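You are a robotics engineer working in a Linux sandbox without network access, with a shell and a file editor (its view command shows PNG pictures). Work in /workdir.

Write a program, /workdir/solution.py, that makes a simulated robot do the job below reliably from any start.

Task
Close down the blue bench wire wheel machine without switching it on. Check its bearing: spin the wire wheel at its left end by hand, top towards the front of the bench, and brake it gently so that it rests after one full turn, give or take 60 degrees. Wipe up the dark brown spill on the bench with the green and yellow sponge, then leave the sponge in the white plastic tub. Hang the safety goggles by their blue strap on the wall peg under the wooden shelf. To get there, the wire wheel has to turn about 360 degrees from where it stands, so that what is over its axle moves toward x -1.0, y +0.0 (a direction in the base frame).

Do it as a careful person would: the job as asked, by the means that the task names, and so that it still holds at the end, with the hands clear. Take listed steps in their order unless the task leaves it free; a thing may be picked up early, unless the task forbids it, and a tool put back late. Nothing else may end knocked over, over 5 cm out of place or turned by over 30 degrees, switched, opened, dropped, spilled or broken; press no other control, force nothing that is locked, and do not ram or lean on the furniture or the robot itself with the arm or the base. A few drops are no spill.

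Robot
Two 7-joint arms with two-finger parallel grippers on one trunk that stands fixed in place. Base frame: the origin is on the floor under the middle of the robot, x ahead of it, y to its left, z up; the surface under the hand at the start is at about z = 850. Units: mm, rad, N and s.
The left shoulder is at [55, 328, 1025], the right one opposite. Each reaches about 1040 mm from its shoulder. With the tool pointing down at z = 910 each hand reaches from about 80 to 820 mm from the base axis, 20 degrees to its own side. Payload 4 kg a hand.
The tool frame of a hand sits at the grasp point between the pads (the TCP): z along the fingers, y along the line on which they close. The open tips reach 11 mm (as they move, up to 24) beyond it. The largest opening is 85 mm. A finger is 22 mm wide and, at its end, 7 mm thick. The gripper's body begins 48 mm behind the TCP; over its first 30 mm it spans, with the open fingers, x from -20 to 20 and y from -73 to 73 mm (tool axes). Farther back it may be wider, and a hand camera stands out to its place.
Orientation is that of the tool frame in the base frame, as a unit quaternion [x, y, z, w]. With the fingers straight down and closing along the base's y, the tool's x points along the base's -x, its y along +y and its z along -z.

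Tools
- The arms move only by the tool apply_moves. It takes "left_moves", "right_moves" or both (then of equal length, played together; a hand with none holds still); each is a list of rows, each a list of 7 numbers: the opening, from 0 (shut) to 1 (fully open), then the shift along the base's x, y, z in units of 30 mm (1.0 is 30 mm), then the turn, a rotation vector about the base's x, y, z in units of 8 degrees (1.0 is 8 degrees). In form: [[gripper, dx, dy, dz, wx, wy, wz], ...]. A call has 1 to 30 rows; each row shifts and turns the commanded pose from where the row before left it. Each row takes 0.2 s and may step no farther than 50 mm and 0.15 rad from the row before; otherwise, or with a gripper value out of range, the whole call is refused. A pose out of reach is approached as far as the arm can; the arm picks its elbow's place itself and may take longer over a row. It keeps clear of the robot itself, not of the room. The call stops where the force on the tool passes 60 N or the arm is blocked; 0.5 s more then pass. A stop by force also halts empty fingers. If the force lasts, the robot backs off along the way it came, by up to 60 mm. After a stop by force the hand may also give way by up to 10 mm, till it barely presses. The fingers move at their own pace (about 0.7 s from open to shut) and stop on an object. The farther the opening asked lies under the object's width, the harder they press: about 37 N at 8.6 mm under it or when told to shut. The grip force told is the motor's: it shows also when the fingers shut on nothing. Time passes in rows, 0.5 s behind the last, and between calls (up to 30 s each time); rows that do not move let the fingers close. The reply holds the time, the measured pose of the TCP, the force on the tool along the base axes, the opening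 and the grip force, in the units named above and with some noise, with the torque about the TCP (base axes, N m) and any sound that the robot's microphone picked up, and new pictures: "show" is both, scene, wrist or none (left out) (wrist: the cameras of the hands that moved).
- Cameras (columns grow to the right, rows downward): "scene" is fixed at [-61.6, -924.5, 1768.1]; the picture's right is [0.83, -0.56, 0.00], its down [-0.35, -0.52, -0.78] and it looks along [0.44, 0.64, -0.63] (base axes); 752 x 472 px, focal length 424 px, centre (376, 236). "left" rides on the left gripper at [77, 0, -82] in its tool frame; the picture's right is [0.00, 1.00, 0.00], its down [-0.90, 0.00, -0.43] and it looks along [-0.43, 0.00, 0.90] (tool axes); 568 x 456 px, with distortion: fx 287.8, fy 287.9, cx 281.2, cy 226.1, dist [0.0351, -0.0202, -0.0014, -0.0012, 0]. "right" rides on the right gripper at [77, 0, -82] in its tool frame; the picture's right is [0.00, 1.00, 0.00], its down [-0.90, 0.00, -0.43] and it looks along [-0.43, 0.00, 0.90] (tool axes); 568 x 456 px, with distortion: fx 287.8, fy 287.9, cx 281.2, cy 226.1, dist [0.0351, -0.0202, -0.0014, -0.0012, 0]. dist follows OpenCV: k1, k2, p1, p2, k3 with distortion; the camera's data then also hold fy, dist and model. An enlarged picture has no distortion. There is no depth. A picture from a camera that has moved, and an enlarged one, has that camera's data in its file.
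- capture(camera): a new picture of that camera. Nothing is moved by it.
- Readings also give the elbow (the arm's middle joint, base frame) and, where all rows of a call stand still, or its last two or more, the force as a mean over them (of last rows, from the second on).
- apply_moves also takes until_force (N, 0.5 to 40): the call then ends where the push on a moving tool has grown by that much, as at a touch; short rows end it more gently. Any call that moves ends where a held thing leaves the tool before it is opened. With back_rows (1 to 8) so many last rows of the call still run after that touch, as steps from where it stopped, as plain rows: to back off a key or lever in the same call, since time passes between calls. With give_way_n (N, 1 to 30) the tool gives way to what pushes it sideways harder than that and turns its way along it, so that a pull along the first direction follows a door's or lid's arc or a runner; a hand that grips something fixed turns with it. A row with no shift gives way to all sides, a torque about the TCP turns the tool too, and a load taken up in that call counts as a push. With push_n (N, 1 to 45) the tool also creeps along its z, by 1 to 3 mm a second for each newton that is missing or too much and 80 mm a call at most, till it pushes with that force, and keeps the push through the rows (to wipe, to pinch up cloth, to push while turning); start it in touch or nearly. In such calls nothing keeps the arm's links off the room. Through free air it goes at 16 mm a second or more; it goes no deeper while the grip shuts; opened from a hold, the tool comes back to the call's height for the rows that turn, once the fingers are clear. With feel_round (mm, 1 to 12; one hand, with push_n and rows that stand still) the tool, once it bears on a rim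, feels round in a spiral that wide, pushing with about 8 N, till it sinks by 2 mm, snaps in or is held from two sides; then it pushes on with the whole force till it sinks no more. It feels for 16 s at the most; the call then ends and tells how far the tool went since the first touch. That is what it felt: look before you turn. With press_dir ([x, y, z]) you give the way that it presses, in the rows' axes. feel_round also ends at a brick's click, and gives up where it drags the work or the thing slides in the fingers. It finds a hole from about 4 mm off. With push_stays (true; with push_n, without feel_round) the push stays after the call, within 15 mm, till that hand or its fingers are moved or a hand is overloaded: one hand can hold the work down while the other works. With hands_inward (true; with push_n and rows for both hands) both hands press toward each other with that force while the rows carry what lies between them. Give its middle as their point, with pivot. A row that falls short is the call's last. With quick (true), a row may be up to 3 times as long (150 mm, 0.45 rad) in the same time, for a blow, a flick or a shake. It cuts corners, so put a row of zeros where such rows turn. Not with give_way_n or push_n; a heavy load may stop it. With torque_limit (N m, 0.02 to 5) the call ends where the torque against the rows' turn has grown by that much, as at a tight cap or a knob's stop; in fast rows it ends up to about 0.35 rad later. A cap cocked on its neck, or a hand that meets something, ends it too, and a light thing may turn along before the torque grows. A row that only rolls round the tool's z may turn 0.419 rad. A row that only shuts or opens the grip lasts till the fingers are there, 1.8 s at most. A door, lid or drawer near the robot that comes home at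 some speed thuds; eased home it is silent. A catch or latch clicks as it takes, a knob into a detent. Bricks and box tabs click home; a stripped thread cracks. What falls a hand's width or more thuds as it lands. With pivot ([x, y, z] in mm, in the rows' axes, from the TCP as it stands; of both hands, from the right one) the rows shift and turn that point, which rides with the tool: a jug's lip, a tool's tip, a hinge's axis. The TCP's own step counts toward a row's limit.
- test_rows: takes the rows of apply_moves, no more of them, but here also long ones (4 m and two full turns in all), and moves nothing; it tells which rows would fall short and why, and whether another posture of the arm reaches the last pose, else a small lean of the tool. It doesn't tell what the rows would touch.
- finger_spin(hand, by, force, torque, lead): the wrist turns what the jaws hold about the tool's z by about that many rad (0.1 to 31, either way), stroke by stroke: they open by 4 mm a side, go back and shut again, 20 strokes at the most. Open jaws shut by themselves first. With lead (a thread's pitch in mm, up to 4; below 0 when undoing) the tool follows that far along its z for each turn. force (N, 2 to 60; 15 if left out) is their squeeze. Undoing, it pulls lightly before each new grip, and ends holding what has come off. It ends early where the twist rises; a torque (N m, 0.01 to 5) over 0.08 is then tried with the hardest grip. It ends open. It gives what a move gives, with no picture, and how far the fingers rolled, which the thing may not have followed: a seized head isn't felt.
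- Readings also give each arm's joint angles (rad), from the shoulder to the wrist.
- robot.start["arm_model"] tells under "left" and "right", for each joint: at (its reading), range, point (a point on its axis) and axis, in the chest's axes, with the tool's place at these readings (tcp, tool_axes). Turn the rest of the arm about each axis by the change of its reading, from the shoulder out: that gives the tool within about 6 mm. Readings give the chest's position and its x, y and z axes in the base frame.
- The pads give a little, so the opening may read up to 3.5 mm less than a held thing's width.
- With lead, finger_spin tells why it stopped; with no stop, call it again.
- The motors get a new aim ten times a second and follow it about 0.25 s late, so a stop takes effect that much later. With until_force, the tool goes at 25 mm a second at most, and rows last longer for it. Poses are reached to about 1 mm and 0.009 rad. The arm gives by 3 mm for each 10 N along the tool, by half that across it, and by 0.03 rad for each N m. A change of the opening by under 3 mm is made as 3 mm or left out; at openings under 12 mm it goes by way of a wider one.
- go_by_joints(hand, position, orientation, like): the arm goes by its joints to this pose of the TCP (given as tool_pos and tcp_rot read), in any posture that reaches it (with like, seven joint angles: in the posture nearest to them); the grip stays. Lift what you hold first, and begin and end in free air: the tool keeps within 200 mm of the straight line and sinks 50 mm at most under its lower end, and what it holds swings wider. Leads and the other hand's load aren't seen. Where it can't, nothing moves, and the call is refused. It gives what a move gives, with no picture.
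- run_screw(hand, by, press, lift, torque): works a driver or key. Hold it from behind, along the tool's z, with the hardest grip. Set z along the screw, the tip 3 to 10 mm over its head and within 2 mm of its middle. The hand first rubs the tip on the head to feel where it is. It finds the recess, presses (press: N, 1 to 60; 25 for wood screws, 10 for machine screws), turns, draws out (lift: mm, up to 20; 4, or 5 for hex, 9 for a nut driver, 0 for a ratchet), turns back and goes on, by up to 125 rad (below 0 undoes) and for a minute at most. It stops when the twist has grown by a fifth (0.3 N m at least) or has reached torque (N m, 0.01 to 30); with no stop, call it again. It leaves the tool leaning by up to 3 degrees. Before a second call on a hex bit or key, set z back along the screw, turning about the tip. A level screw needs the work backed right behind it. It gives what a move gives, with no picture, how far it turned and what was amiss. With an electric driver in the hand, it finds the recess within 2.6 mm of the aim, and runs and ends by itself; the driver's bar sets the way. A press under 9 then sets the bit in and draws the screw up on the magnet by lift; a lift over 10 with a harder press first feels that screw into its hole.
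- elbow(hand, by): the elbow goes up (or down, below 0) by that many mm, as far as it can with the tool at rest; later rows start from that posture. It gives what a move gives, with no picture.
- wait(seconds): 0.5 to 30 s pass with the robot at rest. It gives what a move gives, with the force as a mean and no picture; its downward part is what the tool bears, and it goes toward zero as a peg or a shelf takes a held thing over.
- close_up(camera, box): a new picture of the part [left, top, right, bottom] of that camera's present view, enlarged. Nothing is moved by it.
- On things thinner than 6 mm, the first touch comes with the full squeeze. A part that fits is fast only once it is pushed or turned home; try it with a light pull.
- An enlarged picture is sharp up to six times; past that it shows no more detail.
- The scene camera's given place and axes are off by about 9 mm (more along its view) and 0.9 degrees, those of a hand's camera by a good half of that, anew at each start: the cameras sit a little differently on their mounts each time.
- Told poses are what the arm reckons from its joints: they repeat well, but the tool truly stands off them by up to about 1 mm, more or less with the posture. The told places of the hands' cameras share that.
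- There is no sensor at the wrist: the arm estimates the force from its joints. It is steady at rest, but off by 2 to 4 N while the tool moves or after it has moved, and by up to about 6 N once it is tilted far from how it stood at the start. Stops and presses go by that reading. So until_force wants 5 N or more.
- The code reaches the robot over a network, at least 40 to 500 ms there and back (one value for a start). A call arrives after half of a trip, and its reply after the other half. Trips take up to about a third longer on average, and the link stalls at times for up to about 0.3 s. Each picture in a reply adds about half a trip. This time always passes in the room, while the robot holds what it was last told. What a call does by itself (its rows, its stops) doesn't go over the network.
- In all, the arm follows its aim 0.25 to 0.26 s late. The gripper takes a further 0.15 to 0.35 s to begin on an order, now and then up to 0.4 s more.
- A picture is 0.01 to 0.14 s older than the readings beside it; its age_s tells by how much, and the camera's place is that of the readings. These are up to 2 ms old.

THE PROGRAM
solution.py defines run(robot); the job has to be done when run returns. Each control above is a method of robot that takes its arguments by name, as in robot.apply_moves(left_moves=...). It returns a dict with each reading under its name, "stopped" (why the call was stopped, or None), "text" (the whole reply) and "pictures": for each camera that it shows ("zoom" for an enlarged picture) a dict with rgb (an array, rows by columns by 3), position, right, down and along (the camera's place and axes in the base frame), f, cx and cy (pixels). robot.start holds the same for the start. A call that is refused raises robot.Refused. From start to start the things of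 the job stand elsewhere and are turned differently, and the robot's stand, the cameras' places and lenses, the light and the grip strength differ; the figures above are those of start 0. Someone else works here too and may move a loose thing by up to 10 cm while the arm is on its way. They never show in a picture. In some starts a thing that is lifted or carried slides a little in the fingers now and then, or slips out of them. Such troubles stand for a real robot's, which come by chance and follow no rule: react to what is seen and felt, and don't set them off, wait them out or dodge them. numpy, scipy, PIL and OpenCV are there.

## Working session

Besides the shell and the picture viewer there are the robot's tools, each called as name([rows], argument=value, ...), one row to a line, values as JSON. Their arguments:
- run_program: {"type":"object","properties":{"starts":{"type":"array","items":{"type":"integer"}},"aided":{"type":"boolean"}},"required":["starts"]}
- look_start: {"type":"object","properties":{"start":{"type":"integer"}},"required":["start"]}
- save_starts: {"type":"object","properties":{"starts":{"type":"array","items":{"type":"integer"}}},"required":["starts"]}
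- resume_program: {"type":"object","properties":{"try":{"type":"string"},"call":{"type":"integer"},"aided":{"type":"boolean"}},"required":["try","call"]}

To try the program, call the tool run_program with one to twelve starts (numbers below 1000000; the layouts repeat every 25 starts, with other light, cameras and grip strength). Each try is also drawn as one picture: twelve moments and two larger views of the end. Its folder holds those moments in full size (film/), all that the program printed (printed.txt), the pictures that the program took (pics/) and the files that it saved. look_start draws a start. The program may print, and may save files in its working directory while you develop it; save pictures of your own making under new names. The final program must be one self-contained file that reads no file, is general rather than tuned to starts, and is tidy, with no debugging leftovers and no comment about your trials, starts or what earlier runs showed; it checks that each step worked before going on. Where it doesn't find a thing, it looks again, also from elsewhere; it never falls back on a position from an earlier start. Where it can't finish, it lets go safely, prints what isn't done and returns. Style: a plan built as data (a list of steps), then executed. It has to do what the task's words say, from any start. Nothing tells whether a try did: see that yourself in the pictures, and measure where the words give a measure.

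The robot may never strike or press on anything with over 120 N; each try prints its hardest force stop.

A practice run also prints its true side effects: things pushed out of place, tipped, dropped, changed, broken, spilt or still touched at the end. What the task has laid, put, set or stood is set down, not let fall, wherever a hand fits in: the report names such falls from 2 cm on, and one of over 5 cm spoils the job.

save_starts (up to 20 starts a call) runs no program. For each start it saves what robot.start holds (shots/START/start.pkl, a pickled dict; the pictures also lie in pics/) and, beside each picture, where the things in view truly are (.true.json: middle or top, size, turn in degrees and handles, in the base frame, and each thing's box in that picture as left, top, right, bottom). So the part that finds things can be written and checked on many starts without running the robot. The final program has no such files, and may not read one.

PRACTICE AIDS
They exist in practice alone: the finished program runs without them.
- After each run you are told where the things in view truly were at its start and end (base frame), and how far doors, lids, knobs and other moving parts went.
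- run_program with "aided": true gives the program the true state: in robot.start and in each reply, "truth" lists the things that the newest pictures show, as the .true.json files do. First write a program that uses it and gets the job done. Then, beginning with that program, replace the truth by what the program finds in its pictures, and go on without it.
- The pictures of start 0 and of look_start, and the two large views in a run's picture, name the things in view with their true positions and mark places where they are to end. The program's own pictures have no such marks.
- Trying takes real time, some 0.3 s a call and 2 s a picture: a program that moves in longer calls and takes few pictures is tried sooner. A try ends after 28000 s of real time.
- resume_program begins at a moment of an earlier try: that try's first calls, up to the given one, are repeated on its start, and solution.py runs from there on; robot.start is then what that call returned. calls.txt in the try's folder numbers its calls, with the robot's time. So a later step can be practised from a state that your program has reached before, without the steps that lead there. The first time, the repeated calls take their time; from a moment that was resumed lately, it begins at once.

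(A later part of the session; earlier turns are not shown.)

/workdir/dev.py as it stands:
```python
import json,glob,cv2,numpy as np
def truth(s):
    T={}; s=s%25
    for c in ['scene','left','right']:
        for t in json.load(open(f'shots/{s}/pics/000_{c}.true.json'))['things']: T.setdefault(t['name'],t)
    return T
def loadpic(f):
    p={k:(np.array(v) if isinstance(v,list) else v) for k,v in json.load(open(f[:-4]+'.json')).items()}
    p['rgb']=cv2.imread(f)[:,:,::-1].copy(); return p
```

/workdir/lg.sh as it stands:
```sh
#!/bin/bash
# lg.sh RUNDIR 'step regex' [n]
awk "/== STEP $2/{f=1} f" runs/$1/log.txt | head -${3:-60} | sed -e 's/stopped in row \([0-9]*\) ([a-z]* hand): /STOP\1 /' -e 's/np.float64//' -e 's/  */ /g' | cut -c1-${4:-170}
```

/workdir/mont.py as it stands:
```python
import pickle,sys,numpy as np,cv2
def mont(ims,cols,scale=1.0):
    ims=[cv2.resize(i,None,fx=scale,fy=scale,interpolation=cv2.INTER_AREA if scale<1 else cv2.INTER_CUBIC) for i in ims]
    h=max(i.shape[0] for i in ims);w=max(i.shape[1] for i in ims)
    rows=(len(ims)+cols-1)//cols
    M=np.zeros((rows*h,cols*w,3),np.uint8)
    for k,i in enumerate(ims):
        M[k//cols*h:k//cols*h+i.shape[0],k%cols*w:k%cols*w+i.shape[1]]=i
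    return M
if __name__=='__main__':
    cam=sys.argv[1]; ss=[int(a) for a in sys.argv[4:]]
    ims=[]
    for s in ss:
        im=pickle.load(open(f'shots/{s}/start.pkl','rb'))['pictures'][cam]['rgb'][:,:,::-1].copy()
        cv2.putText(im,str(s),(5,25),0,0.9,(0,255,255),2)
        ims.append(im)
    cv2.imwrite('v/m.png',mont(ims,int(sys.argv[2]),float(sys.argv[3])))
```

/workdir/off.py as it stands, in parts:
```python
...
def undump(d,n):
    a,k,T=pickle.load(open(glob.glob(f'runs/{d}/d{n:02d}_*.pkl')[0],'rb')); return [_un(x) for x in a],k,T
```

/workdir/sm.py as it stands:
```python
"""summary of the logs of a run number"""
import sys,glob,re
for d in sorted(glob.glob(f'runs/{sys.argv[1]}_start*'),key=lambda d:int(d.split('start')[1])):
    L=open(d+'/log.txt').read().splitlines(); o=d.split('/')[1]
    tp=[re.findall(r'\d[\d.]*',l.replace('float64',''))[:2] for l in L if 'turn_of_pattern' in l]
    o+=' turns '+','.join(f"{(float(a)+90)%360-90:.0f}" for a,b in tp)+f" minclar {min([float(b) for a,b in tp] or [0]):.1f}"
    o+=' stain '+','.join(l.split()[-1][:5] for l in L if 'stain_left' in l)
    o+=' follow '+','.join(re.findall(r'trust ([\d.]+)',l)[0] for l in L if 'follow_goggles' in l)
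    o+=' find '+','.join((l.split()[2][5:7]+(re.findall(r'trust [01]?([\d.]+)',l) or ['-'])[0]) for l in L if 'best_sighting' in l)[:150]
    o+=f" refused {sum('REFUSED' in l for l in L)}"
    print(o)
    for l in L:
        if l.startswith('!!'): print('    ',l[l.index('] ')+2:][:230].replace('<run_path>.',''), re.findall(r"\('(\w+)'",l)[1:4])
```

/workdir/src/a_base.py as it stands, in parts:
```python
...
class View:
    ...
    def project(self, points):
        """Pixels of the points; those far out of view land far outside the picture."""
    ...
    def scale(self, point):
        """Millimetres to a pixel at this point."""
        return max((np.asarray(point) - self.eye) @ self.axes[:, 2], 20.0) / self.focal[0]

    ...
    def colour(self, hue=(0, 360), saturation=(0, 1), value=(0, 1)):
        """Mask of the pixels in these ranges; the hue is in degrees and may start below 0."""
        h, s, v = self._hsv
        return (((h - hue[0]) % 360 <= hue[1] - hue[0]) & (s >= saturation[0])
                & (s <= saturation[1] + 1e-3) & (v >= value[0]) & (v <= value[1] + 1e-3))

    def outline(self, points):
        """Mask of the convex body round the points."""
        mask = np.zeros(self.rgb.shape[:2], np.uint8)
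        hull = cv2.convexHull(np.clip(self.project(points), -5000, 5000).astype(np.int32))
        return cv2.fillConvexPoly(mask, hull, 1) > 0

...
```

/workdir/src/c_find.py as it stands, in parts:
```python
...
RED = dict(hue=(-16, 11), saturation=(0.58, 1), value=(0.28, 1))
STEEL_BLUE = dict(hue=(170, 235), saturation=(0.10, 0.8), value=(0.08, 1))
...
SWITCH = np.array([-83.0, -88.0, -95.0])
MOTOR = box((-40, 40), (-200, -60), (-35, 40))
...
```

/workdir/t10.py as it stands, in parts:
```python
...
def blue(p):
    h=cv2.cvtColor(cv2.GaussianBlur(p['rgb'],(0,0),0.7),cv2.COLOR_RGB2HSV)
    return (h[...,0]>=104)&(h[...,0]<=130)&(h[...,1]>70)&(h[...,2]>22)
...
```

View /workdir/runs/026_start615/film.png

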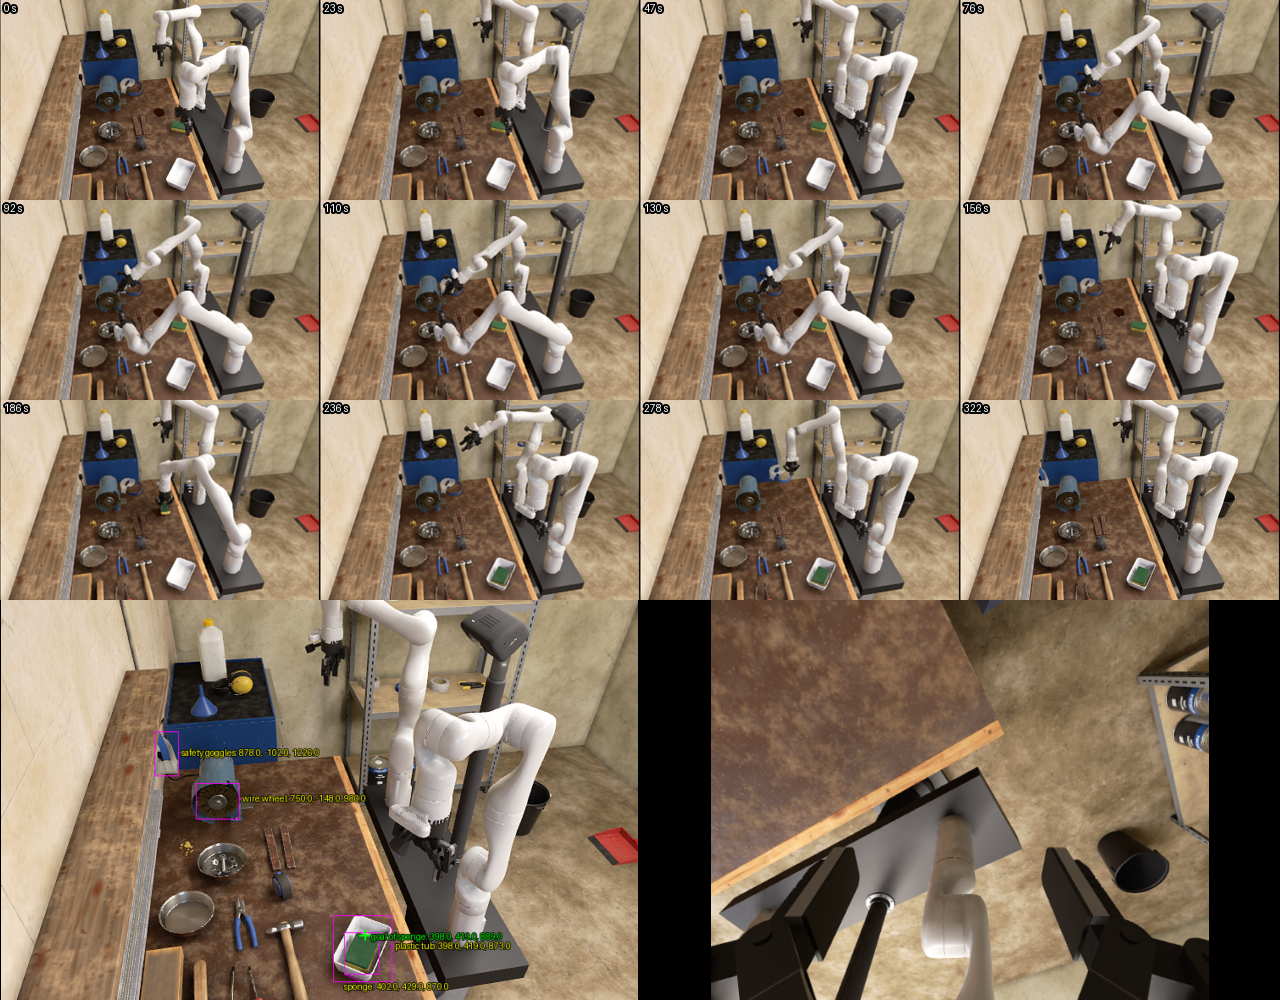

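run_program(starts=[617,618,619,621,622,623,624,606,610])

```text
start 617: the program ran to its end; ended at 363 s after 184 calls; force stops 0; side effects: none; picture: runs/027_start617/film.png
truly, at the start (base frame, mm): wire wheel middle [650.0, -198.0, 980.0], turned to 0.0 degrees (shut 0.0, open 360.0); sponge middle [307.0, -41.0, 866.0]; plastic tub middle [223.0, 206.0, 873.0], turned 49.0 degrees; safety goggles middle [543.0, -498.0, 887.0], turned -104.0 degrees; hammer middle [453.0, 430.0, 866.0], turned -86.0 degrees; wire wheel switch middle [567.0, -288.0, 885.0], turned to -0.0 degrees (shut 0.0, open 35.0); tape measure middle [453.0, 150.0, 883.0], turned -70.0 degrees; pliers middle [565.0, 248.0, 858.0], turned -85.0 degrees; cross screwdriver middle [553.0, 490.0, 865.0], turned -82.0 degrees; steel bar middle [440.0, -70.0, 856.0], turned -90.0 degrees; flat screwdriver middle [613.0, 490.0, 865.0], turned -93.0 degrees; steel bar middle [490.0, -70.0, 856.0], turned -87.0 degrees; sanding block middle [453.0, 650.0, 865.0], turned -10.0 degrees; wire brush middle [683.0, 500.0, 870.0], turned -88.0 degrees; wing nut middle [607.0, 52.0, 874.0], turned -157.0 degrees
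truly, at the end (base frame, mm): wire wheel middle [650.0, -198.0, 980.0], turned to 360.5 degrees (shut 0.0, open 360.0); sponge middle [217.0, 200.0, 870.0]; plastic tub middle [223.0, 206.0, 873.0], turned 49.0 degrees; safety goggles middle [767.0, -153.0, 1226.0], turned -86.0 degrees; hammer middle [453.0, 430.0, 866.0], turned -86.0 degrees; cross screwdriver middle [553.0, 490.0, 865.0], turned -82.0 degrees
truly, parts that move: wire wheel turns from 0 (shut) to 360 (open) degrees: 0 at the start, -0.6 to 360.5 on the way, 360.5 at the end; wire wheel switch turns from 0 (shut) to 35 (open) degrees: -0 at the start, -0 to -0 on the way, -0 at the end
All is done.

start 618: the program ran to its end; ended at 338 s after 185 calls; force stops 0; side effects: none; picture: runs/027_start618/film.png
truly, at the start (base frame, mm): wire wheel middle [700.0, -248.0, 980.0], turned to 0.0 degrees (shut 0.0, open 360.0); sponge middle [322.0, 85.0, 866.0]; plastic tub middle [351.0, 259.0, 873.0], turned 156.0 degrees; safety goggles middle [416.0, -484.0, 887.0], turned -151.0 degrees; wall peg top [860.0, -200.0, 1304.0], turned -90.0 degrees; hammer middle [530.0, 411.0, 866.0], turned -86.0 degrees; wire wheel switch middle [617.0, -338.0, 885.0], turned to -0.0 degrees (shut 0.0, open 35.0); tape measure middle [530.0, 131.0, 883.0], turned -70.0 degrees; steel bar middle [490.0, -120.0, 856.0], turned -90.0 degrees; steel bar middle [540.0, -120.0, 856.0], turned -87.0 degrees; pliers middle [642.0, 229.0, 858.0], turned -85.0 degrees; cross screwdriver middle [630.0, 471.0, 865.0], turned -82.0 degrees; sanding block middle [530.0, 631.0, 865.0], turned -10.0 degrees; flat screwdriver middle [690.0, 471.0, 865.0], turned -93.0 degrees
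truly, at the end (base frame, mm): wire wheel middle [700.0, -248.0, 980.0], turned to 360.2 degrees (shut 0.0, open 360.0); sponge middle [360.0, 256.0, 870.0]; plastic tub middle [350.0, 259.0, 873.0], turned 156.0 degrees; safety goggles middle [823.0, -202.0, 1225.0], turned -76.0 degrees; wall peg top [860.0, -200.0, 1304.0], turned -90.0 degrees
truly, parts that move: wire wheel turns from 0 (shut) to 360 (open) degrees: 0 at the start, -1 to 360.2 on the way, 360.2 at the end; wire wheel switch turns from 0 (shut) to 35 (open) degrees: -0 at the start, -0 to -0 on the way, -0 at the end
All is done.

start 619: the program ran to its end; ended at 304 s after 177 calls; force stops 0; side effects: none; picture: runs/027_start619/film.png
truly, at the start (base frame, mm): wire wheel middle [700.0, -98.0, 980.0], turned to 0.0 degrees (shut 0.0, open 360.0); sponge middle [296.0, 117.0, 866.0]; plastic tub middle [297.0, 399.0, 873.0], turned -30.0 degrees; safety goggles middle [407.0, -393.0, 887.0], turned -47.0 degrees; tape measure middle [530.0, 290.0, 883.0], turned -70.0 degrees; hammer middle [530.0, 570.0, 866.0], turned -86.0 degrees; wire wheel switch middle [617.0, -188.0, 885.0], turned to -0.0 degrees (shut 0.0, open 35.0); pliers middle [642.0, 388.0, 858.0], turned -85.0 degrees; nut middle [665.0, 168.0, 868.0], turned -121.0 degrees; steel bar middle [490.0, 30.0, 856.0], turned -90.0 degrees; wing nut middle [684.0, 192.0, 874.0], turned -157.0 degrees; steel bar middle [540.0, 30.0, 856.0], turned -87.0 degrees; washer middle [672.0, 138.0, 865.0], turned 128.0 degrees
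truly, at the end (base frame, mm): wire wheel middle [700.0, -98.0, 980.0], turned to 359.7 degrees (shut 0.0, open 360.0); sponge middle [306.0, 393.0, 870.0]; plastic tub middle [296.0, 399.0, 873.0], turned -30.0 degrees; safety goggles middle [822.0, -51.0, 1225.0], turned -79.0 degrees; hammer middle [530.0, 570.0, 866.0], turned -86.0 degrees
truly, parts that move: wire wheel turns from 0 (shut) to 360 (open) degrees: 0 at the start, -0.7 to 359.8 on the way, 359.7 at the end; wire wheel switch turns from 0 (shut) to 35 (open) degrees: -0 at the start, -0 to -0 on the way, -0 at the end
All is done.

start 621: the program ran to its end; ended at 302 s after 162 calls; force stops 0; side effects: none; picture: runs/027_start621/film.png
truly, at the start (base frame, mm): wire wheel middle [850.0, -198.0, 980.0], turned to 0.0 degrees (shut 0.0, open 360.0); sponge middle [438.0, -69.0, 866.0]; plastic tub middle [419.0, 257.0, 873.0], turned 123.0 degrees; safety goggles middle [681.0, -414.0, 887.0], turned -6.0 degrees; hammer middle [680.0, 471.0, 866.0], turned -86.0 degrees; tape measure middle [680.0, 191.0, 883.0], turned -70.0 degrees
truly, at the end (base frame, mm): wire wheel middle [850.0, -198.0, 980.0], turned to 359.4 degrees (shut 0.0, open 360.0); sponge middle [415.0, 269.0, 870.0]; plastic tub middle [419.0, 257.0, 873.0], turned 123.0 degrees; safety goggles middle [969.0, -150.0, 1225.0], turned -88.0 degrees
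truly, parts that move: wire wheel turns from 0 (shut) to 360 (open) degrees: 0 at the start, -1.4 to 359.4 on the way, 359.4 at the end; wire wheel switch turns from 0 (shut) to 35 (open) degrees: -0 at the start, -0 to -0 on the way, -0 at the end
  return _methods._mean(a, axis=axis, dtype=dtype,
  ret = ret.dtype.type(ret / rcount)
All is done.

start 622: the program ran to its end; ended at 313 s after 184 calls; force stops 0; side effects: none; picture: runs/027_start622/film.png
truly, at the start (base frame, mm): wire wheel middle [750.0, -198.0, 980.0], turned to 0.0 degrees (shut 0.0, open 360.0); sponge middle [410.0, -42.0, 866.0]; plastic tub middle [350.0, 426.0, 873.0], turned 124.0 degrees; safety goggles middle [512.0, -497.0, 887.0], turned -14.0 degrees; hammer middle [526.0, 430.0, 866.0], turned -86.0 degrees; tape measure middle [527.0, 150.0, 883.0], turned -70.0 degrees; pliers middle [638.0, 248.0, 858.0], turned -85.0 degrees; wire wheel switch middle [667.0, -288.0, 885.0], turned to -0.0 degrees (shut 0.0, open 35.0); cross screwdriver middle [626.0, 490.0, 865.0], turned -82.0 degrees; steel bar middle [540.0, -70.0, 856.0], turned -90.0 degrees; steel bar middle [590.0, -70.0, 856.0], turned -87.0 degrees; sanding block middle [526.0, 650.0, 865.0], turned -10.0 degrees; flat screwdriver middle [686.0, 490.0, 865.0], turned -93.0 degrees
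truly, at the end (base frame, mm): wire wheel middle [750.0, -198.0, 980.0], turned to 355.0 degrees (shut 0.0, open 360.0); sponge middle [356.0, 415.0, 870.0]; plastic tub middle [349.0, 426.0, 873.0], turned 124.0 degrees; safety goggles middle [878.0, -152.0, 1226.0], turned -80.0 degrees
truly, parts that move: wire wheel turns from 0 (shut) to 360 (open) degrees: 0 at the start, -1.1 to 355.2 on the way, 355 at the end; wire wheel switch turns from 0 (shut) to 35 (open) degrees: -0 at the start, -0 to -0 on the way, -0 at the end
All is done.

start 623: the program ran to its end; ended at 366 s after 216 calls; force stops 0; side effects: none; picture: runs/027_start623/film.png
truly, at the start (base frame, mm): wire wheel middle [650.0, -98.0, 980.0], turned to 0.0 degrees (shut 0.0, open 360.0); sponge middle [191.0, 29.0, 866.0]; plastic tub middle [329.0, 199.0, 873.0], turned -90.0 degrees; safety goggles middle [455.0, -308.0, 887.0], turned -122.0 degrees; tape measure middle [455.0, 250.0, 883.0], turned -70.0 degrees; hammer middle [455.0, 530.0, 866.0], turned -86.0 degrees; pliers middle [567.0, 348.0, 858.0], turned -85.0 degrees; wire wheel switch middle [567.0, -188.0, 885.0], turned to -0.0 degrees (shut 0.0, open 35.0); wing nut middle [609.0, 152.0, 874.0], turned -157.0 degrees; nut middle [590.0, 128.0, 868.0], turned -121.0 degrees; steel bar middle [440.0, 30.0, 856.0], turned -90.0 degrees; nut middle [641.0, 152.0, 868.0], turned -84.0 degrees; cross screwdriver middle [555.0, 590.0, 865.0], turned -82.0 degrees; washer middle [597.0, 98.0, 865.0], turned 128.0 degrees; bolt middle [623.0, 122.0, 873.0], turned 90.0 degrees; steel parts dish middle [625.0, 120.0, 871.0], turned -90.0 degrees
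truly, at the end (base frame, mm): wire wheel middle [650.0, -98.0, 980.0], turned to 358.9 degrees (shut 0.0, open 360.0); sponge middle [326.0, 188.0, 870.0]; plastic tub middle [327.0, 200.0, 873.0], turned -91.0 degrees; safety goggles middle [772.0, -51.0, 1225.0], turned -77.0 degrees; hammer middle [455.0, 530.0, 866.0], turned -86.0 degrees; tape measure middle [455.0, 250.0, 883.0], turned -70.0 degrees
truly, parts that move: wire wheel turns from 0 (shut) to 360 (open) degrees: 0 at the start, -0.7 to 360.5 on the way, 358.9 at the end; wire wheel switch turns from 0 (shut) to 35 (open) degrees: -0 at the start, -0 to -0 on the way, -0 at the end
All is done.

start 624: the program ran to its end; ended at 324 s after 178 calls; force stops 0; side effects: none; picture: runs/027_start624/film.png
truly, at the start (base frame, mm): wire wheel middle [750.0, -198.0, 980.0], turned to 0.0 degrees (shut 0.0, open 360.0); sponge middle [446.0, -50.0, 866.0]; plastic tub middle [418.0, 437.0, 873.0], turned 115.0 degrees; safety goggles middle [518.0, -330.0, 887.0], turned 103.0 degrees; hammer middle [580.0, 476.0, 866.0], turned -86.0 degrees; tape measure middle [580.0, 196.0, 883.0], turned -70.0 degrees; wire wheel switch middle [667.0, -288.0, 885.0], turned to -0.0 degrees (shut 0.0, open 35.0); pliers middle [692.0, 294.0, 858.0], turned -85.0 degrees; steel bar middle [540.0, -70.0, 856.0], turned -90.0 degrees; steel bar middle [590.0, -70.0, 856.0], turned -87.0 degrees
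truly, at the end (base frame, mm): wire wheel middle [750.0, -198.0, 980.0], turned to 347.5 degrees (shut 0.0, open 360.0); sponge middle [422.0, 426.0, 870.0]; plastic tub middle [417.0, 437.0, 873.0], turned 115.0 degrees; safety goggles middle [873.0, -152.0, 1226.0], turned -82.0 degrees
truly, parts that move: wire wheel turns from 0 (shut) to 360 (open) degrees: 0 at the start, -1.3 to 347.7 on the way, 347.5 at the end; wire wheel switch turns from 0 (shut) to 35 (open) degrees: -0 at the start, -0 to -0 on the way, -0 at the end
All is done.

start 606: the program ran to its end; ended at 306 s after 177 calls; force stops 0; side effects: none; picture: runs/027_start606/film.png
truly, at the start (base frame, mm): wire wheel middle [650.0, -148.0, 980.0], turned to 0.0 degrees (shut 0.0, open 360.0); sponge middle [192.0, 19.0, 866.0]; plastic tub middle [242.0, 405.0, 873.0], turned 145.0 degrees; safety goggles middle [305.0, -331.0, 887.0], turned 30.0 degrees; wall peg top [810.0, -100.0, 1304.0], turned -90.0 degrees; hammer middle [494.0, 480.0, 866.0], turned -86.0 degrees; tape measure middle [495.0, 200.0, 883.0], turned -70.0 degrees; wire wheel switch middle [567.0, -238.0, 885.0], turned to -0.0 degrees (shut 0.0, open 35.0); pliers middle [606.0, 298.0, 858.0], turned -85.0 degrees; cross screwdriver middle [594.0, 540.0, 865.0], turned -82.0 degrees; steel bar middle [440.0, -20.0, 856.0], turned -90.0 degrees; steel bar middle [490.0, -20.0, 856.0], turned -87.0 degrees; wing nut middle [648.0, 102.0, 874.0], turned -157.0 degrees; flat screwdriver middle [654.0, 540.0, 865.0], turned -93.0 degrees; nut middle [629.0, 78.0, 868.0], turned -121.0 degrees
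truly, at the end (base frame, mm): wire wheel middle [650.0, -148.0, 980.0], turned to 347.0 degrees (shut 0.0, open 360.0); sponge middle [251.0, 398.0, 870.0]; plastic tub middle [242.0, 405.0, 873.0], turned 145.0 degrees; safety goggles middle [776.0, -100.0, 1226.0], turned -91.0 degrees; wall peg top [810.0, -100.0, 1304.0], turned -90.0 degrees
truly, parts that move: wire wheel turns from 0 (shut) to 360 (open) degrees: 0 at the start, -0.7 to 347.4 on the way, 347 at the end; wire wheel switch turns from 0 (shut) to 35 (open) degrees: -0 at the start, -0 to -0 on the way, -0 at the end
All is done.

start 610: the program ran to its end; ended at 322 s after 170 calls; force stops 0; side effects: none; picture: runs/027_start610/film.png
truly, at the start (base frame, mm): wire wheel middle [750.0, -298.0, 980.0], turned to 0.0 degrees (shut 0.0, open 360.0); sponge middle [342.0, -71.0, 866.0]; plastic tub middle [415.0, 305.0, 873.0], turned -65.0 degrees; safety goggles middle [368.0, -545.0, 887.0], turned 160.0 degrees; steel bar middle [540.0, -170.0, 856.0], turned -90.0 degrees; hammer middle [580.0, 289.0, 866.0], turned -86.0 degrees; sanding block middle [580.0, 509.0, 865.0], turned -10.0 degrees; wire wheel switch middle [667.0, -388.0, 885.0], turned to -0.0 degrees (shut 0.0, open 35.0); steel bar middle [590.0, -170.0, 856.0], turned -87.0 degrees; cross screwdriver middle [680.0, 349.0, 865.0], turned -82.0 degrees
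truly, at the end (base frame, mm): wire wheel middle [750.0, -298.0, 980.0], turned to 360.2 degrees (shut 0.0, open 360.0); sponge middle [412.0, 316.0, 870.0]; plastic tub middle [415.0, 303.0, 873.0], turned -65.0 degrees; safety goggles middle [877.0, -252.0, 1225.0], turned -86.0 degrees
truly, parts that move: wire wheel turns from 0 (shut) to 360 (open) degrees: 0 at the start, -0.4 to 360.2 on the way, 360.2 at the end; wire wheel switch turns from 0 (shut) to 35 (open) degrees: -0 at the start, -0 to -0 on the way, -0 at the end
All is done.
```

```bash
cd /workdir && python sm.py 027; ./lg.sh 027_start623 spin 130 130 | grep -v wheel_middle | head -120
```

```text
027_start606 turns 39,41,39,39,40,43,32,40,32,0 minclar 5.1 stain 0.0 follow 0.61,0.55,0.57,1.00 find ma.87,sp.98,sp.93,tu.89,go.00,sp.95,tu.46,sp.94,tu.93,go.59 refused 0
027_start610 turns 59,62,64,63,53,32,26,0 minclar 4.3 stain 0.0 follow 0.57,0.58,0.58,0.98 find ma.94,sp.98,sp.95,tu.94,go.00,sp.94,tu.47,sp.94,tu.94,go-,go.97,go.70 refused 1
027_start617 turns 35,40,40,40,40,39,33,39,33,22,0 minclar 6.0 stain 0.0 follow 0.57,0.62,0.61,0.99 find ma.89,sp.99,sp.95,tu.86,go.61,sp.95,tu.47,sp.94,tu.93,go.67 refused 0
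027_start618 turns 34,36,38,39,39,43,36,47,32,15,0 minclar 7.3 stain 0.0 follow 0.62,0.62,0.62,0.98 find ma.91,sp.97,sp.95,tu.92,go.00,sp.95,tu.49,sp.93,tu.94,go.98 refused 1
027_start619 turns 44,46,44,42,38,44,46,32,24,0 minclar 6.4 stain 0.0 follow 0.59,0.60,0.61,0.97 find ma.72,sp.98,sp.94,tu.92,go.00,sp.94,tu.50,sp.93,tu.93,go.78 refused 1
027_start621 turns 63,56,60,45,47,65,24,0 minclar 5.8 stain 0.0 follow 0.61,0.62,0.62,1.00 find ma.97,sp.00,sp.95,tu.92,go.93,sp.95,tu.48,sp.94,tu.93,go.75 refused 1
027_start622 turns 39,40,44,44,43,42,38,32,32,0 minclar 4.7 stain 0.0 follow 0.58,0.58,0.58,0.99 find ma.87,sp.00,sp.93,tu.93,go.91,sp.94,tu.50,sp.92,tu.93,go.72,go.73,go.70 refused 1
027_start623 turns 44,42,42,38,42,44,42,31,32,0 minclar 5.1 stain 0.0 follow 0.57,0.66,0.67,0.95 find ma-,sp.96,sp.90,tu.93,go.00,ma-,ma-,ma-,ma-,ma-,ma-,ma-,ma-,ma-,ma-,ma-,ma-,ma-,ma-,ma-,ma.93,sp.96,tu.50,sp.92,tu.92,go.97 refused 1
027_start624 turns 38,40,42,42,38,44,32,38,32,0 minclar 5.6 stain 0.0 follow 0.63,0.62,0.62,0.94 find ma.83,sp.00,sp.94,tu.92,go.00,sp.94,tu.50,sp.91,tu.92,go.73 refused 1
== STEP spin the wire wheel through one turn and brake it
 21 t59 ap r [ 309.9 -480.2 1229.9] F [0.7 0.5 0.6] w 0.0 g 19.7 q [-0.3 -0. 0.3 1.3 0. 1.9 0. ] 
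 22 t61 ap r [ 379.8 -335. 1230.3] F [ 0.2 -1.3 0.4] w 0.0 g 20.0 q [-0. 0. 0. 1.2 -0. 1.9 0. ] 
 23 capture {'camera': 'right'}
# dump 1
# best_sighting find_machine None
 24 t63 ap r [ 530.4 -201.3 1249.4] F [-0.1 -1.4 0.3] w 0.0 g 19.6 q [ 0.3 0.1 -0.2 1.2 0.2 1.3 -0.4] 
 25 capture {'camera': 'right'}
# dump 2
# best_sighting find_machine None
 26 t68 go r [ 369.6 -170. 1150. ] F [ 0.5 -0.5 -0.9] w 0.0 g 20.0 q [ 0.4 0.1 -0. 1.4 0. 1.6 0.7] 
 27 t69 ap r [ 369.9 -170.4 1079.6] F [ 0.7 -0.9 1.3] w 0.0 g 19.6 q [ 0.4 0.1 -0. 1.6 -0. 1.4 0.8] 
 28 capture {'camera': 'right'}
# dump 3
# best_sighting find_machine None
 29 t70 ap r [ 370.4 -170.3 1150.6] F [ 0.5 -0.7 -1.1] w 0.0 g 19.2 q [ 0.4 0.1 -0. 1.4 -0. 1.6 0.8] 
 30 t73 ap r [ 480.6 -480.8 1199.2] F [ 0.9 -0.4 -0.2] w 0.0 g 19.3 q [-0.1 0. 0.4 1.4 -0.2 1.3 0.5] 
 31 capture {'camera': 'right'}
# dump 4
# best_sighting find_machine None
 32 t76 ap r [ 299.7 -559. 1150.7] F [ 1.5 -1.4 -0.5] w 0.0 g 19.6 q [-0.2 -0.1 0.5 1.6 0.1 1.4 0. ] 
 33 capture {'camera': 'right'}
# dump 5
# best_sighting find_machine None
 34 t78 go r [ 315.1 -329.3 1150.1] F [ 1.9 -2.1 0.2] w 0.0 g 19.0 q [ 0.3 -0.4 0.2 1.8 0.1 1.4 -0.2] 
 35 t80 go r [ 329.8 -99.9 1150. ] F [ 0. -0.9 0.6] w 0.0 g 19.3 q [ 0.8 -0.1 -0. 1.6 0.1 1.4 -0.5] 
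 36 capture {'camera': 'right'}
# dump 6
# best_sighting find_machine None
 37 t82 ap r [ 560.8 -331. 1220.4] F [ 1.1 -0.9 0.2] w 0.0 g 19.2 q [ 0.4 0.3 0.4 1.1 0.1 1.5 -0.5] 
 38 capture {'camera': 'right'}
# dump 7
# best_sighting find_machine None
 39 t85 ap r [ 600. -99. 1229.3] F [ 0.6 -1.9 -1.2] w 0.0 g 19.6 q [ 0.5 0.2 0.1 1.2 0. 1.1 -0.1] 
 40 capture {'camera': 'right'}
# dump 8
# best_sighting find_machine None
 41 t87 go r [ 454.4 -289.9 1229.7] F [ 1.2 -0.9 0.6] w 0.0 g 19.7 q [ 0.4 -0. 0.2 1.3 0. 1.5 -0. ] 
 42 t90 go r [ 310.2 -480.7 1230. ] F [1.1 1.3 0. ] w 0.0 g 19.7 q [-0.3 -0. 0.2 1.3 0. 1.9 0. ] 
 43 t92 ap l [ 379.9 333.9 1229.9] F [ 0.7 0.4 -0.3] w 85.3 g 0.1 q [-0.2 0.1 -0.2 1.2 0. 1.9 -0. ] 
 44 capture {'camera': 'left'}
# dump 9
# best_sighting find_machine None
 45 t94 ap l [ 529.9 201.8 1249.5] F [ 2.5 -0.3 -3.2] w 85.3 g 0.0 q [ 0. 0.1 -0.4 1.2 0.2 1.3 -0.4] 
 46 capture {'camera': 'left'}
# dump 10
# best_sighting find_machine None
 47 t99 go l [ 370.2 170.2 1150.2] F [ 0.8 0.9 -0.6] w 85.3 g 0.1 q [ 0.4 0.1 -0.1 1.4 0. 1.6 0.7] 
 48 t100 ap l [ 369.5 170. 1079.7] F [ 0.5 -0.2 -0.1] w 85.3 g 0.1 q [ 0.4 0.1 -0.1 1.6 0. 1.4 0.7] 
 49 capture {'camera': 'left'}
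# dump 11
# best_sighting find_machine None
 50 t102 ap l [ 369.5 170. 1150.2] F [0.8 0.7 0.3] w 85.3 g 0.1 q [ 0.4 0.1 -0.1 1.4 0. 1.6 0.7] 
 51 t104 ap l [ 479.4 480.1 1199. ] F [ 2. -1. -2.2] w 85.3 g 0.0 q [-0.1 0. 0.4 1.4 -0.2 1.3 0.5] 
 52 capture {'camera': 'left'}
# dump 12
# best_sighting find_machine None
 53 t107 ap l [ 299.9 559.5 1150.5] F [ 2.1 0.6 -1. ] w 85.3 g 0.1 q [-0.1 -0.1 0.5 1.6 0.1 1.4 -0. ] 
 54 capture {'camera': 'left'}
# dump 13
# best_sighting find_machine None
 55 t110 ap l [ 330.3 101. 1150.7] F [2.4 0.6 1.4] w 85.3 g 0.1 q [ 0.3 -0.1 -0.4 1.6 0.1 1.4 -0.4] 
 56 capture {'camera': 'left'}
# dump 14
# best_sighting find_machine None
 57 t114 ap l [ 559.4 328.2 1219.7] F [ 1.6 0.1 -0.9] w 85.3 g 0.1 q [ 0.1 0.3 -0.1 1.1 0.2 1.5 -0.7] 
 58 capture {'camera': 'left'}
# dump 15
# best_sighting find_machine None
 59 t117 ap l [ 600.9 101. 1230.7] F [ 1.5 0.2 -1.7] w 85.3 g 0.1 q [ 0.2 0.3 -0.3 1.2 0.2 1.1 -0.1] 
 60 capture {'camera': 'left'}
# dump 16
# best_sighting find_machine [ 647.3 -101.5 980. ] yaw 0 trust 0.93 None
 61 t120 go r [ 423.6 -290.8 1189.2] F [ 0.1 -1.4 0.2] w 0.0 g 19.0 q [ 0.5 -0.1 0.1 1.7 0.4 1.3 -0.6] 
 62 t123 go r [ 536.2 -100.8 1149.7] F [ 2.8 -2.2 0.1] w 0.0 g 19.3 q [ 0.6 0.1 -0.1 1.8 0.8 0.8 -1.2] 
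 63 t124 ap r [ 535.2 -102.2 1080.4] F [ 1.6 -0.9 0.6] w 0.0 g 19.3 q [ 0.8 0.1 0. 1.9 1. 0.6 -1.5] 
 64 t127 go l [ 593.5 111.2 1190.2] F [ 3.9 0.8 -0.6] w 85.3 g 0.1 q [-0.1 0.4 -0.2 1.2 -0.6 1.2 0.2] 
 65 t130 go l [ 585.3 120.8 1150.5] F [6.2 0.9 0.2] w 85.3 g 0.1 q [-0.2 0.5 -0. 1.7 -1.4 1.4 0.6] 
 66 t131 ap l [ 584.7 120. 1005.7] F [ 7.4 2.3 -0.5] w 85.3 g 0.0 q [-0.2 0.7 -0. 1.8 -1.5 1.3 1. ] 
 67 capture {'camera': 'left'}
 68 close_up {'camera': 'left', 'box': [223, 69, 401, 248]}
 69 t133 ap r [ 576.9 -101.9 1057.3] F [ 1.8 -0.8 0.2] w 0.0 g 18.9 q [ 0.7 0.2 0.1 1.9 1.1 0.5 -1.5] 
 70 t135 ap r [ 587. -101.8 1050.2] F [ 1.2 -1.8 0.6] w 0.0 g 19.8 q [ 0.7 0.3 0.1 1.9 1.1 0.5 -1.5] {'until_force': 6.0} STOP9 th
 71 t136 ap r [ 586.9 -101.7 1050. ] F [-2.8 -2.7 4.9] w 0.0 g 16.0 q [ 0.7 0.3 0.1 1.9 1.1 0.5 -1.5] 
 72 t137 ap r [ 546.8 -101.9 999.9] F [ 2.6 -0.4 0.2] w 0.0 g 19.5 q [ 1. 0.3 0.4 2.1 1.3 0.4 -1.9] {'quick': True} 
 73 t138 ap r [ 535.2 -101.2 1009.7] F [ 4.1 0.4 -1.5] w 0.0 g 19.1 q [ 1. 0.3 0.3 2.1 1.3 0.4 -1.8] 
 74 t139 ap r [ 577.2 -102.2 1057.4] F [ 2.6 -0.4 -0.9] w 0.0 g 19.3 q [ 0.8 0.2 0.2 1.9 1. 0.5 -1.4] 
 75 close_up {'camera': 'left', 'box': [223, 69, 401, 248]}
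# turn_of_pattern (44.0, (8.05954043336509))
 76 t140 ap r [ 576.2 -101.3 1057. ] F [2.3 0.2 0. ] w 0.0 g 19.1 q [ 0.9 0.2 0.2 1.9 1. 0.5 -1.4] 
 77 t142 ap r [ 586.3 -102. 1048.9] F [ 2.6 -0.5 0.4] w 0.0 g 15.8 q [ 0.8 0.3 0.2 1.9 1. 0.5 -1.4] {'until_force': 6.0} STOP8 the
 78 t143 ap r [ 586.7 -101.9 1049.2] F [-2.7 -2.4 5.5] w 0.0 g 16.0 q [ 0.8 0.3 0.2 1.9 1. 0.5 -1.5] 
 79 t144 ap r [ 541.9 -101.7 995.1] F [ 2.9 -0.1 0.4] w 0.0 g 19.6 q [ 1.2 0.3 0.6 2.1 1.3 0.3 -1.9] {'quick': True} 
 80 t145 ap r [ 531.2 -101.5 1004.8] F [ 2.2 -0.1 -0.1] w 0.0 g 19.7 q [ 1.2 0.3 0.6 2.1 1.2 0.4 -1.8] 
 81 t146 ap r [ 576. -101. 1057.4] F [ 1.9 -0.4 -1.5] w 0.0 g 19.1 q [ 0.9 0.2 0.3 1.9 1. 0.5 -1.4] 
 82 close_up {'camera': 'left', 'box': [223, 69, 401, 248]}
# turn_of_pattern (42.0, (8.630521714174312))
 83 t147 ap r [ 576.1 -101.8 1057.5] F [ 2.6 -1.1 -1. ] w 0.0 g 19.5 q [ 0.9 0.2 0.3 1.9 1. 0.5 -1.4] 
 84 t149 ap r [ 586.1 -102. 1048.5] F [ 1.6 -0.5 0. ] w 0.0 g 19.3 q [ 0.9 0.3 0.3 1.9 1. 0.5 -1.4] {'until_force': 6.0} STOP9 the
 85 t150 ap r [ 586.1 -101.8 1048.4] F [-4. -1.3 4.7] w 0.0 g 15.3 q [ 0.9 0.3 0.3 1.9 1. 0.5 -1.4] 
 86 t151 ap r [ 549.7 -102.3 1003.7] F [ 2.9 -0.5 -0.5] w 0.0 g 19.7 q [ 1.2 0.3 0.6 2.1 1.2 0.3 -1.8] {'quick': True} 
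 87 t152 ap r [ 539. -101.8 1013.2] F [ 2.2 -1.6 -1.1] w 0.0 g 19.6 q [ 1.2 0.3 0.6 2.1 1.2 0.4 -1.7] 
 88 t153 ap r [ 576.5 -101.8 1057.5] F [ 2.6 -0.6 -0.4] w 0.0 g 19.8 q [ 1. 0.2 0.4 1.9 0.9 0.5 -1.3] 
 89 close_up {'camera': 'left', 'box': [223, 69, 401, 248]}
# turn_of_pattern (42.5, (6.471883089060572))
 90 t154 ap r [ 576.2 -101.8 1057.4] F [ 1.7 -0.8 -0.7] w 0.0 g 20.1 q [ 1. 0.2 0.5 1.9 0.9 0.4 -1.3] 
 91 t156 ap r [ 585.9 -102.1 1049. ] F [ 2.2 -1.2 0.9] w 0.0 g 15.9 q [ 1. 0.3 0.5 1.9 0.9 0.4 -1.4] {'until_force': 6.0} STOP9 th
 92 t158 ap r [ 585.8 -102.1 1048.9] F [-3.2 -3.1 5.6] w 0.0 g 16.1 q [ 1. 0.3 0.5 1.9 0.9 0.4 -1.4] 
 93 t158 ap r [ 545. -101.7 998.6] F [ 2.5 -0.5 0.3] w 0.0 g 19.3 q [ 1.4 0.4 0.8 2.1 1.1 0.2 -1.7] {'quick': True} 
 94 t159 ap r [ 534. -101.1 1008.4] F [ 3.8 -1. -0.3] w 0.0 g 19.5 q [ 1.4 0.3 0.8 2.1 1.1 0.3 -1.7] 
 95 t160 ap r [ 576.3 -102.2 1057.7] F [ 3.4 -1.2 -1.1] w 0.0 g 19.7 q [ 1.1 0.2 0.5 1.9 0.9 0.4 -1.3] 
 96 close_up {'camera': 'left', 'box': [223, 69, 401, 248]}
# turn_of_pattern (38.5, (8.115944716802609))
 97 t161 ap r [ 575.8 -101.1 1056.7] F [ 2.6 -0.6 -0.1] w 0.0 g 19.6 q [ 1.1 0.3 0.5 1.9 0.9 0.4 -1.3] 
 98 t164 ap r [ 585.8 -101.9 1048.3] F [ 1.9 -0.4 0.1] w 0.0 g 15.6 q [ 1. 0.3 0.5 1.9 0.9 0.4 -1.3] {'until_force': 6.0} STOP9 th
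 99 t164 ap r [ 586.4 -102. 1048.9] F [-3.6 -1.8 5.2] w 0.0 g 15.8 q [ 1. 0.3 0.5 1.9 0.9 0.4 -1.3] 
 100 t166 ap r [ 555. -101.5 1009.3] F [ 2.2 -0.2 0.1] w 0.0 g 19.1 q [ 1.3 0.3 0.8 2. 1. 0.3 -1.5] {'quick': True} 
 101 t166 ap r [ 543.8 -102.2 1019.5] F [ 3.8 -0.1 0.2] w 0.0 g 19.5 q [ 1.4 0.3 0.8 2.1 1. 0.3 -1.5] 
 102 t167 ap r [ 575.8 -100.5 1056.6] F [ 1.8 -0.6 -1.4] w 0.0 g 19.2 q [ 1.2 0.3 0.6 1.9 0.8 0.4 -1.3] 
 103 close_up {'camera': 'left', 'box': [223, 69, 401, 248]}
```

```bash
cd /workdir && cat off.py off2.py | head -80; cat > t27.py <<'E'
from off import *
from mont import mont
ims=[]
for n in (1,2,6,7,8,10,14,16):
    a,k,T=undump('027_start623',n); v=a[1][0]
    im=v.rgb[:,:,::-1].copy()
    sw=np.array([567,-188,885.])
    p=v.project(sw)
    red=v.colour(**RED); blue=v.colour(**STEEL_BLUE)
    motor=v.outline(sw-SWITCH+MOTOR)&~v.hidden
    x,y=p.astype(int)
    if 0<x<568 and 0<y<456:
        h,s,val=v._hsv
        print(n,p.round(),'hsv',h[y,x].round(),s[y,x].round(2),val[y,x].round(2),'red area',red[max(y-30,0):y+30,max(x-30,0):x+30].sum()*v.scale(sw)**2,'motor',motor.sum(),blue[motor].mean().round(2), 'motor hsv',np.percentile(h[motor],[10,50,90]).round(),np.percentile(s[motor],[10,50,90]).round(2),np.percentile(val[motor],[10,50,90]).round(2))
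    ims.append(im)
cv2.imwrite('v/m.png',mont(ims,4,0.8))
E
python t27.py
```

```text
"""offline helpers: build Views from saved pictures"""
import glob,json,os,time,numpy as np,cv2
from dev import *
exec(''.join(open(f).read() for f in sorted(glob.glob('src/[a-c]_*.py'))))
np.set_printoptions(precision=1,suppress=True,linewidth=200)
CAMR=np.array([[0,1,0],[-0.902,0,-0.431],[-0.431,0,0.902]]).T
def mkview(f,opening=85,mount=np.zeros(6)):
    p=loadpic(f) if isinstance(f,str) else f
    C=np.column_stack([p['right'],p['down'],p['along']]); R=Rotation.from_matrix(C@CAMR.T).as_matrix()
    return View(p,Pose(p['position']-R@CAMERA_PLACE,R),opening,mount)
def tpose(T,n):
    t=T[n]; c=t.get('pivot',t['centre'])
    if n=='sponge':
        k=np.array(t['corners']); a=k[1]-k[0]; b=k[2]-k[1]; d=a if np.hypot(*a[:2])>np.hypot(*b[:2]) else b
        return c[0],c[1],np.degrees(np.arctan2(d[1],d[0]))
    return c[0],c[1],t.get('yaw',0)
def err(s,T,n):
    x,y,a=tpose(T,n); m=360 if 'gog' in n else 180
    return np.array([s.pose.p[0]-x,s.pose.p[1]-y,(np.degrees(heading(s.pose.R[:,0]))-a+m/2)%m-m/2])
FIND={'wire wheel':find_machine,'sponge':find_sponge,'plastic tub':find_tub,'safety goggles':find_goggles}
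import re
def mounts(d):
    L=[l for l in open(d+'/log.txt') if 'find_mount' in l]
    o=[]
    for l in L[-2:]:
        n=np.array(re.findall(r'-?\d+\.?\d*',l),float); o.append(np.r_[n[:3],np.radians(n[3:])])
    return dict(right=o[0],left=o[1])
def startno(d): return int(d.split('start')[1])
import pickle
def _un(x):
    if isinstance(x,tuple) and isinstance(x[0],str) and x[0]=='View': return View(x[1],_un(x[2]),x[3],x[4])
    if isinstance(x,tuple) and isinstance(x[0],str) and x[0]=='Pose': return Pose(x[1],x[2])
    if isinstance(x,list): return [_un(y) for y in x]
    if isinstance(x,str): return globals()[x]
    return x
def undump(d,n):
    a,k,T=pickle.load(open(glob.glob(f'runs/{d}/d{n:02d}_*.pkl')[0],'rb')); return [_un(x) for x in a],k,T
from off import *
import pickle
exec(open('src/d_steps.py').read())
class Fake:
    class Refused(Exception): pass
    def __init__(s,n=0): s.start=pickle.load(open(f'shots/{n}/start.pkl','rb'))
2 [271. 240.] hsv 6.0 0.72 0.58 red area 330.83030275660695 motor 9003 0.54 motor hsv [123. 185. 195.] [0.1 0.1 0.2] [0.3 0.4 0.5]/workdir/t27.py:14: RuntimeWarning: Mean of empty slice.
  print(n,p.round(),'hsv',h[y,x].round(),s[y,x].round(2),val[y,x].round(2),'red area',red[max(y-30,0):y+30,max(x-30,0):x+30].sum()*v.scale(sw)**2,'motor',motor.sum(),blue[motor].mean().round(2), 'motor hsv',np.percentile(h[motor],[10,50,90]).round(),np.percentile(s[motor],[10,50,90]).round(2),np.percentile(val[motor],[10,50,90]).round(2))
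numpy/_core/_methods.py:144: RuntimeWarning: invalid value encountered in scalar divide
  ret = ret.dtype.type(ret / rcount)
Traceback (most recent call last):
  File "/workdir/t27.py", line 14, in <module>
    print(n,p.round(),'hsv',h[y,x].round(),s[y,x].round(2),val[y,x].round(2),'red area',red[max(y-30,0):y+30,max(x-30,0):x+30].sum()*v.scale(sw)**2,'motor',motor.sum(),blue[motor].mean().round(2), 'motor hsv',np.percentile(h[motor],[10,50,90]).round(),np.percentile(s[motor],[10,50,90]).round(2),np.percentile(val[motor],[10,50,90]).round(2))
                                                                                                                                                                                                                 ~~~~~~~~~~~~~^^^^^^^^^^^^^^^^^^^^^
IndexError: index -1 is out of bounds for axis 0 with size 0
```

View /workdir/v/m.png

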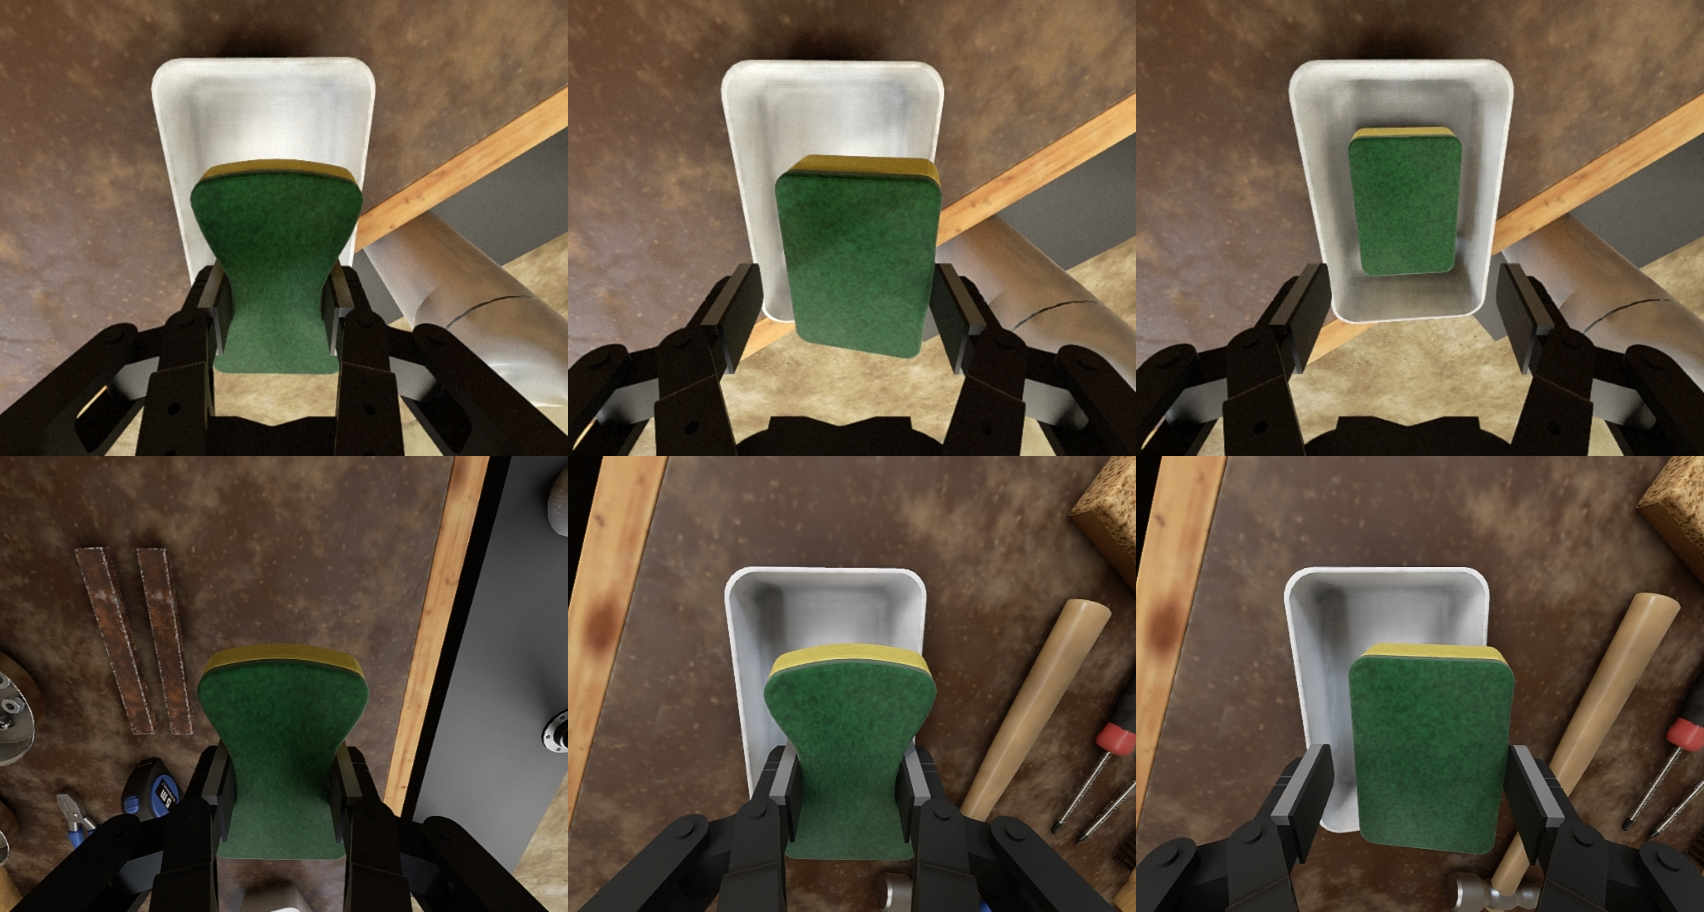

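```bash
cd /workdir && sed -i 's/if 0<x<568 and 0<y<456:/if 0<x<568 and 0<y<456 and motor.sum()>0:/' t27.py && python t27.py
```

```text
2 [271. 240.] hsv 6.0 0.72 0.58 red area 330.83030275660695 motor 9003 0.54 motor hsv [123. 185. 195.] [0.1 0.1 0.2] [0.3 0.4 0.5]
7 [198. 269.] hsv 7.0 0.69 0.59 red area 318.70477624481316 motor 11815 0.49 motor hsv [ 96. 183. 194.] [0.  0.1 0.2] [0.3 0.4 0.6]
8 [328. 324.] hsv 8.0 0.72 0.55 red area 331.91084479714436 motor 10790 0.65 motor hsv [142. 187. 195.] [0.1 0.1 0.2] [0.2 0.4 0.5]
10 [524. 238.] hsv 41.0 0.31 0.28 red area 106.03152239639803 motor 1807 0.37 motor hsv [ 27.  39. 197.] [0.2 0.5 0.8] [0.1 0.1 0.4]
16 [463. 236.] hsv 8.0 0.75 0.48 red area 390.08654909797576 motor 8857 0.9 motor hsv [173. 193. 198.] [0.1 0.2 0.2] [0.2 0.3 0.4]
```

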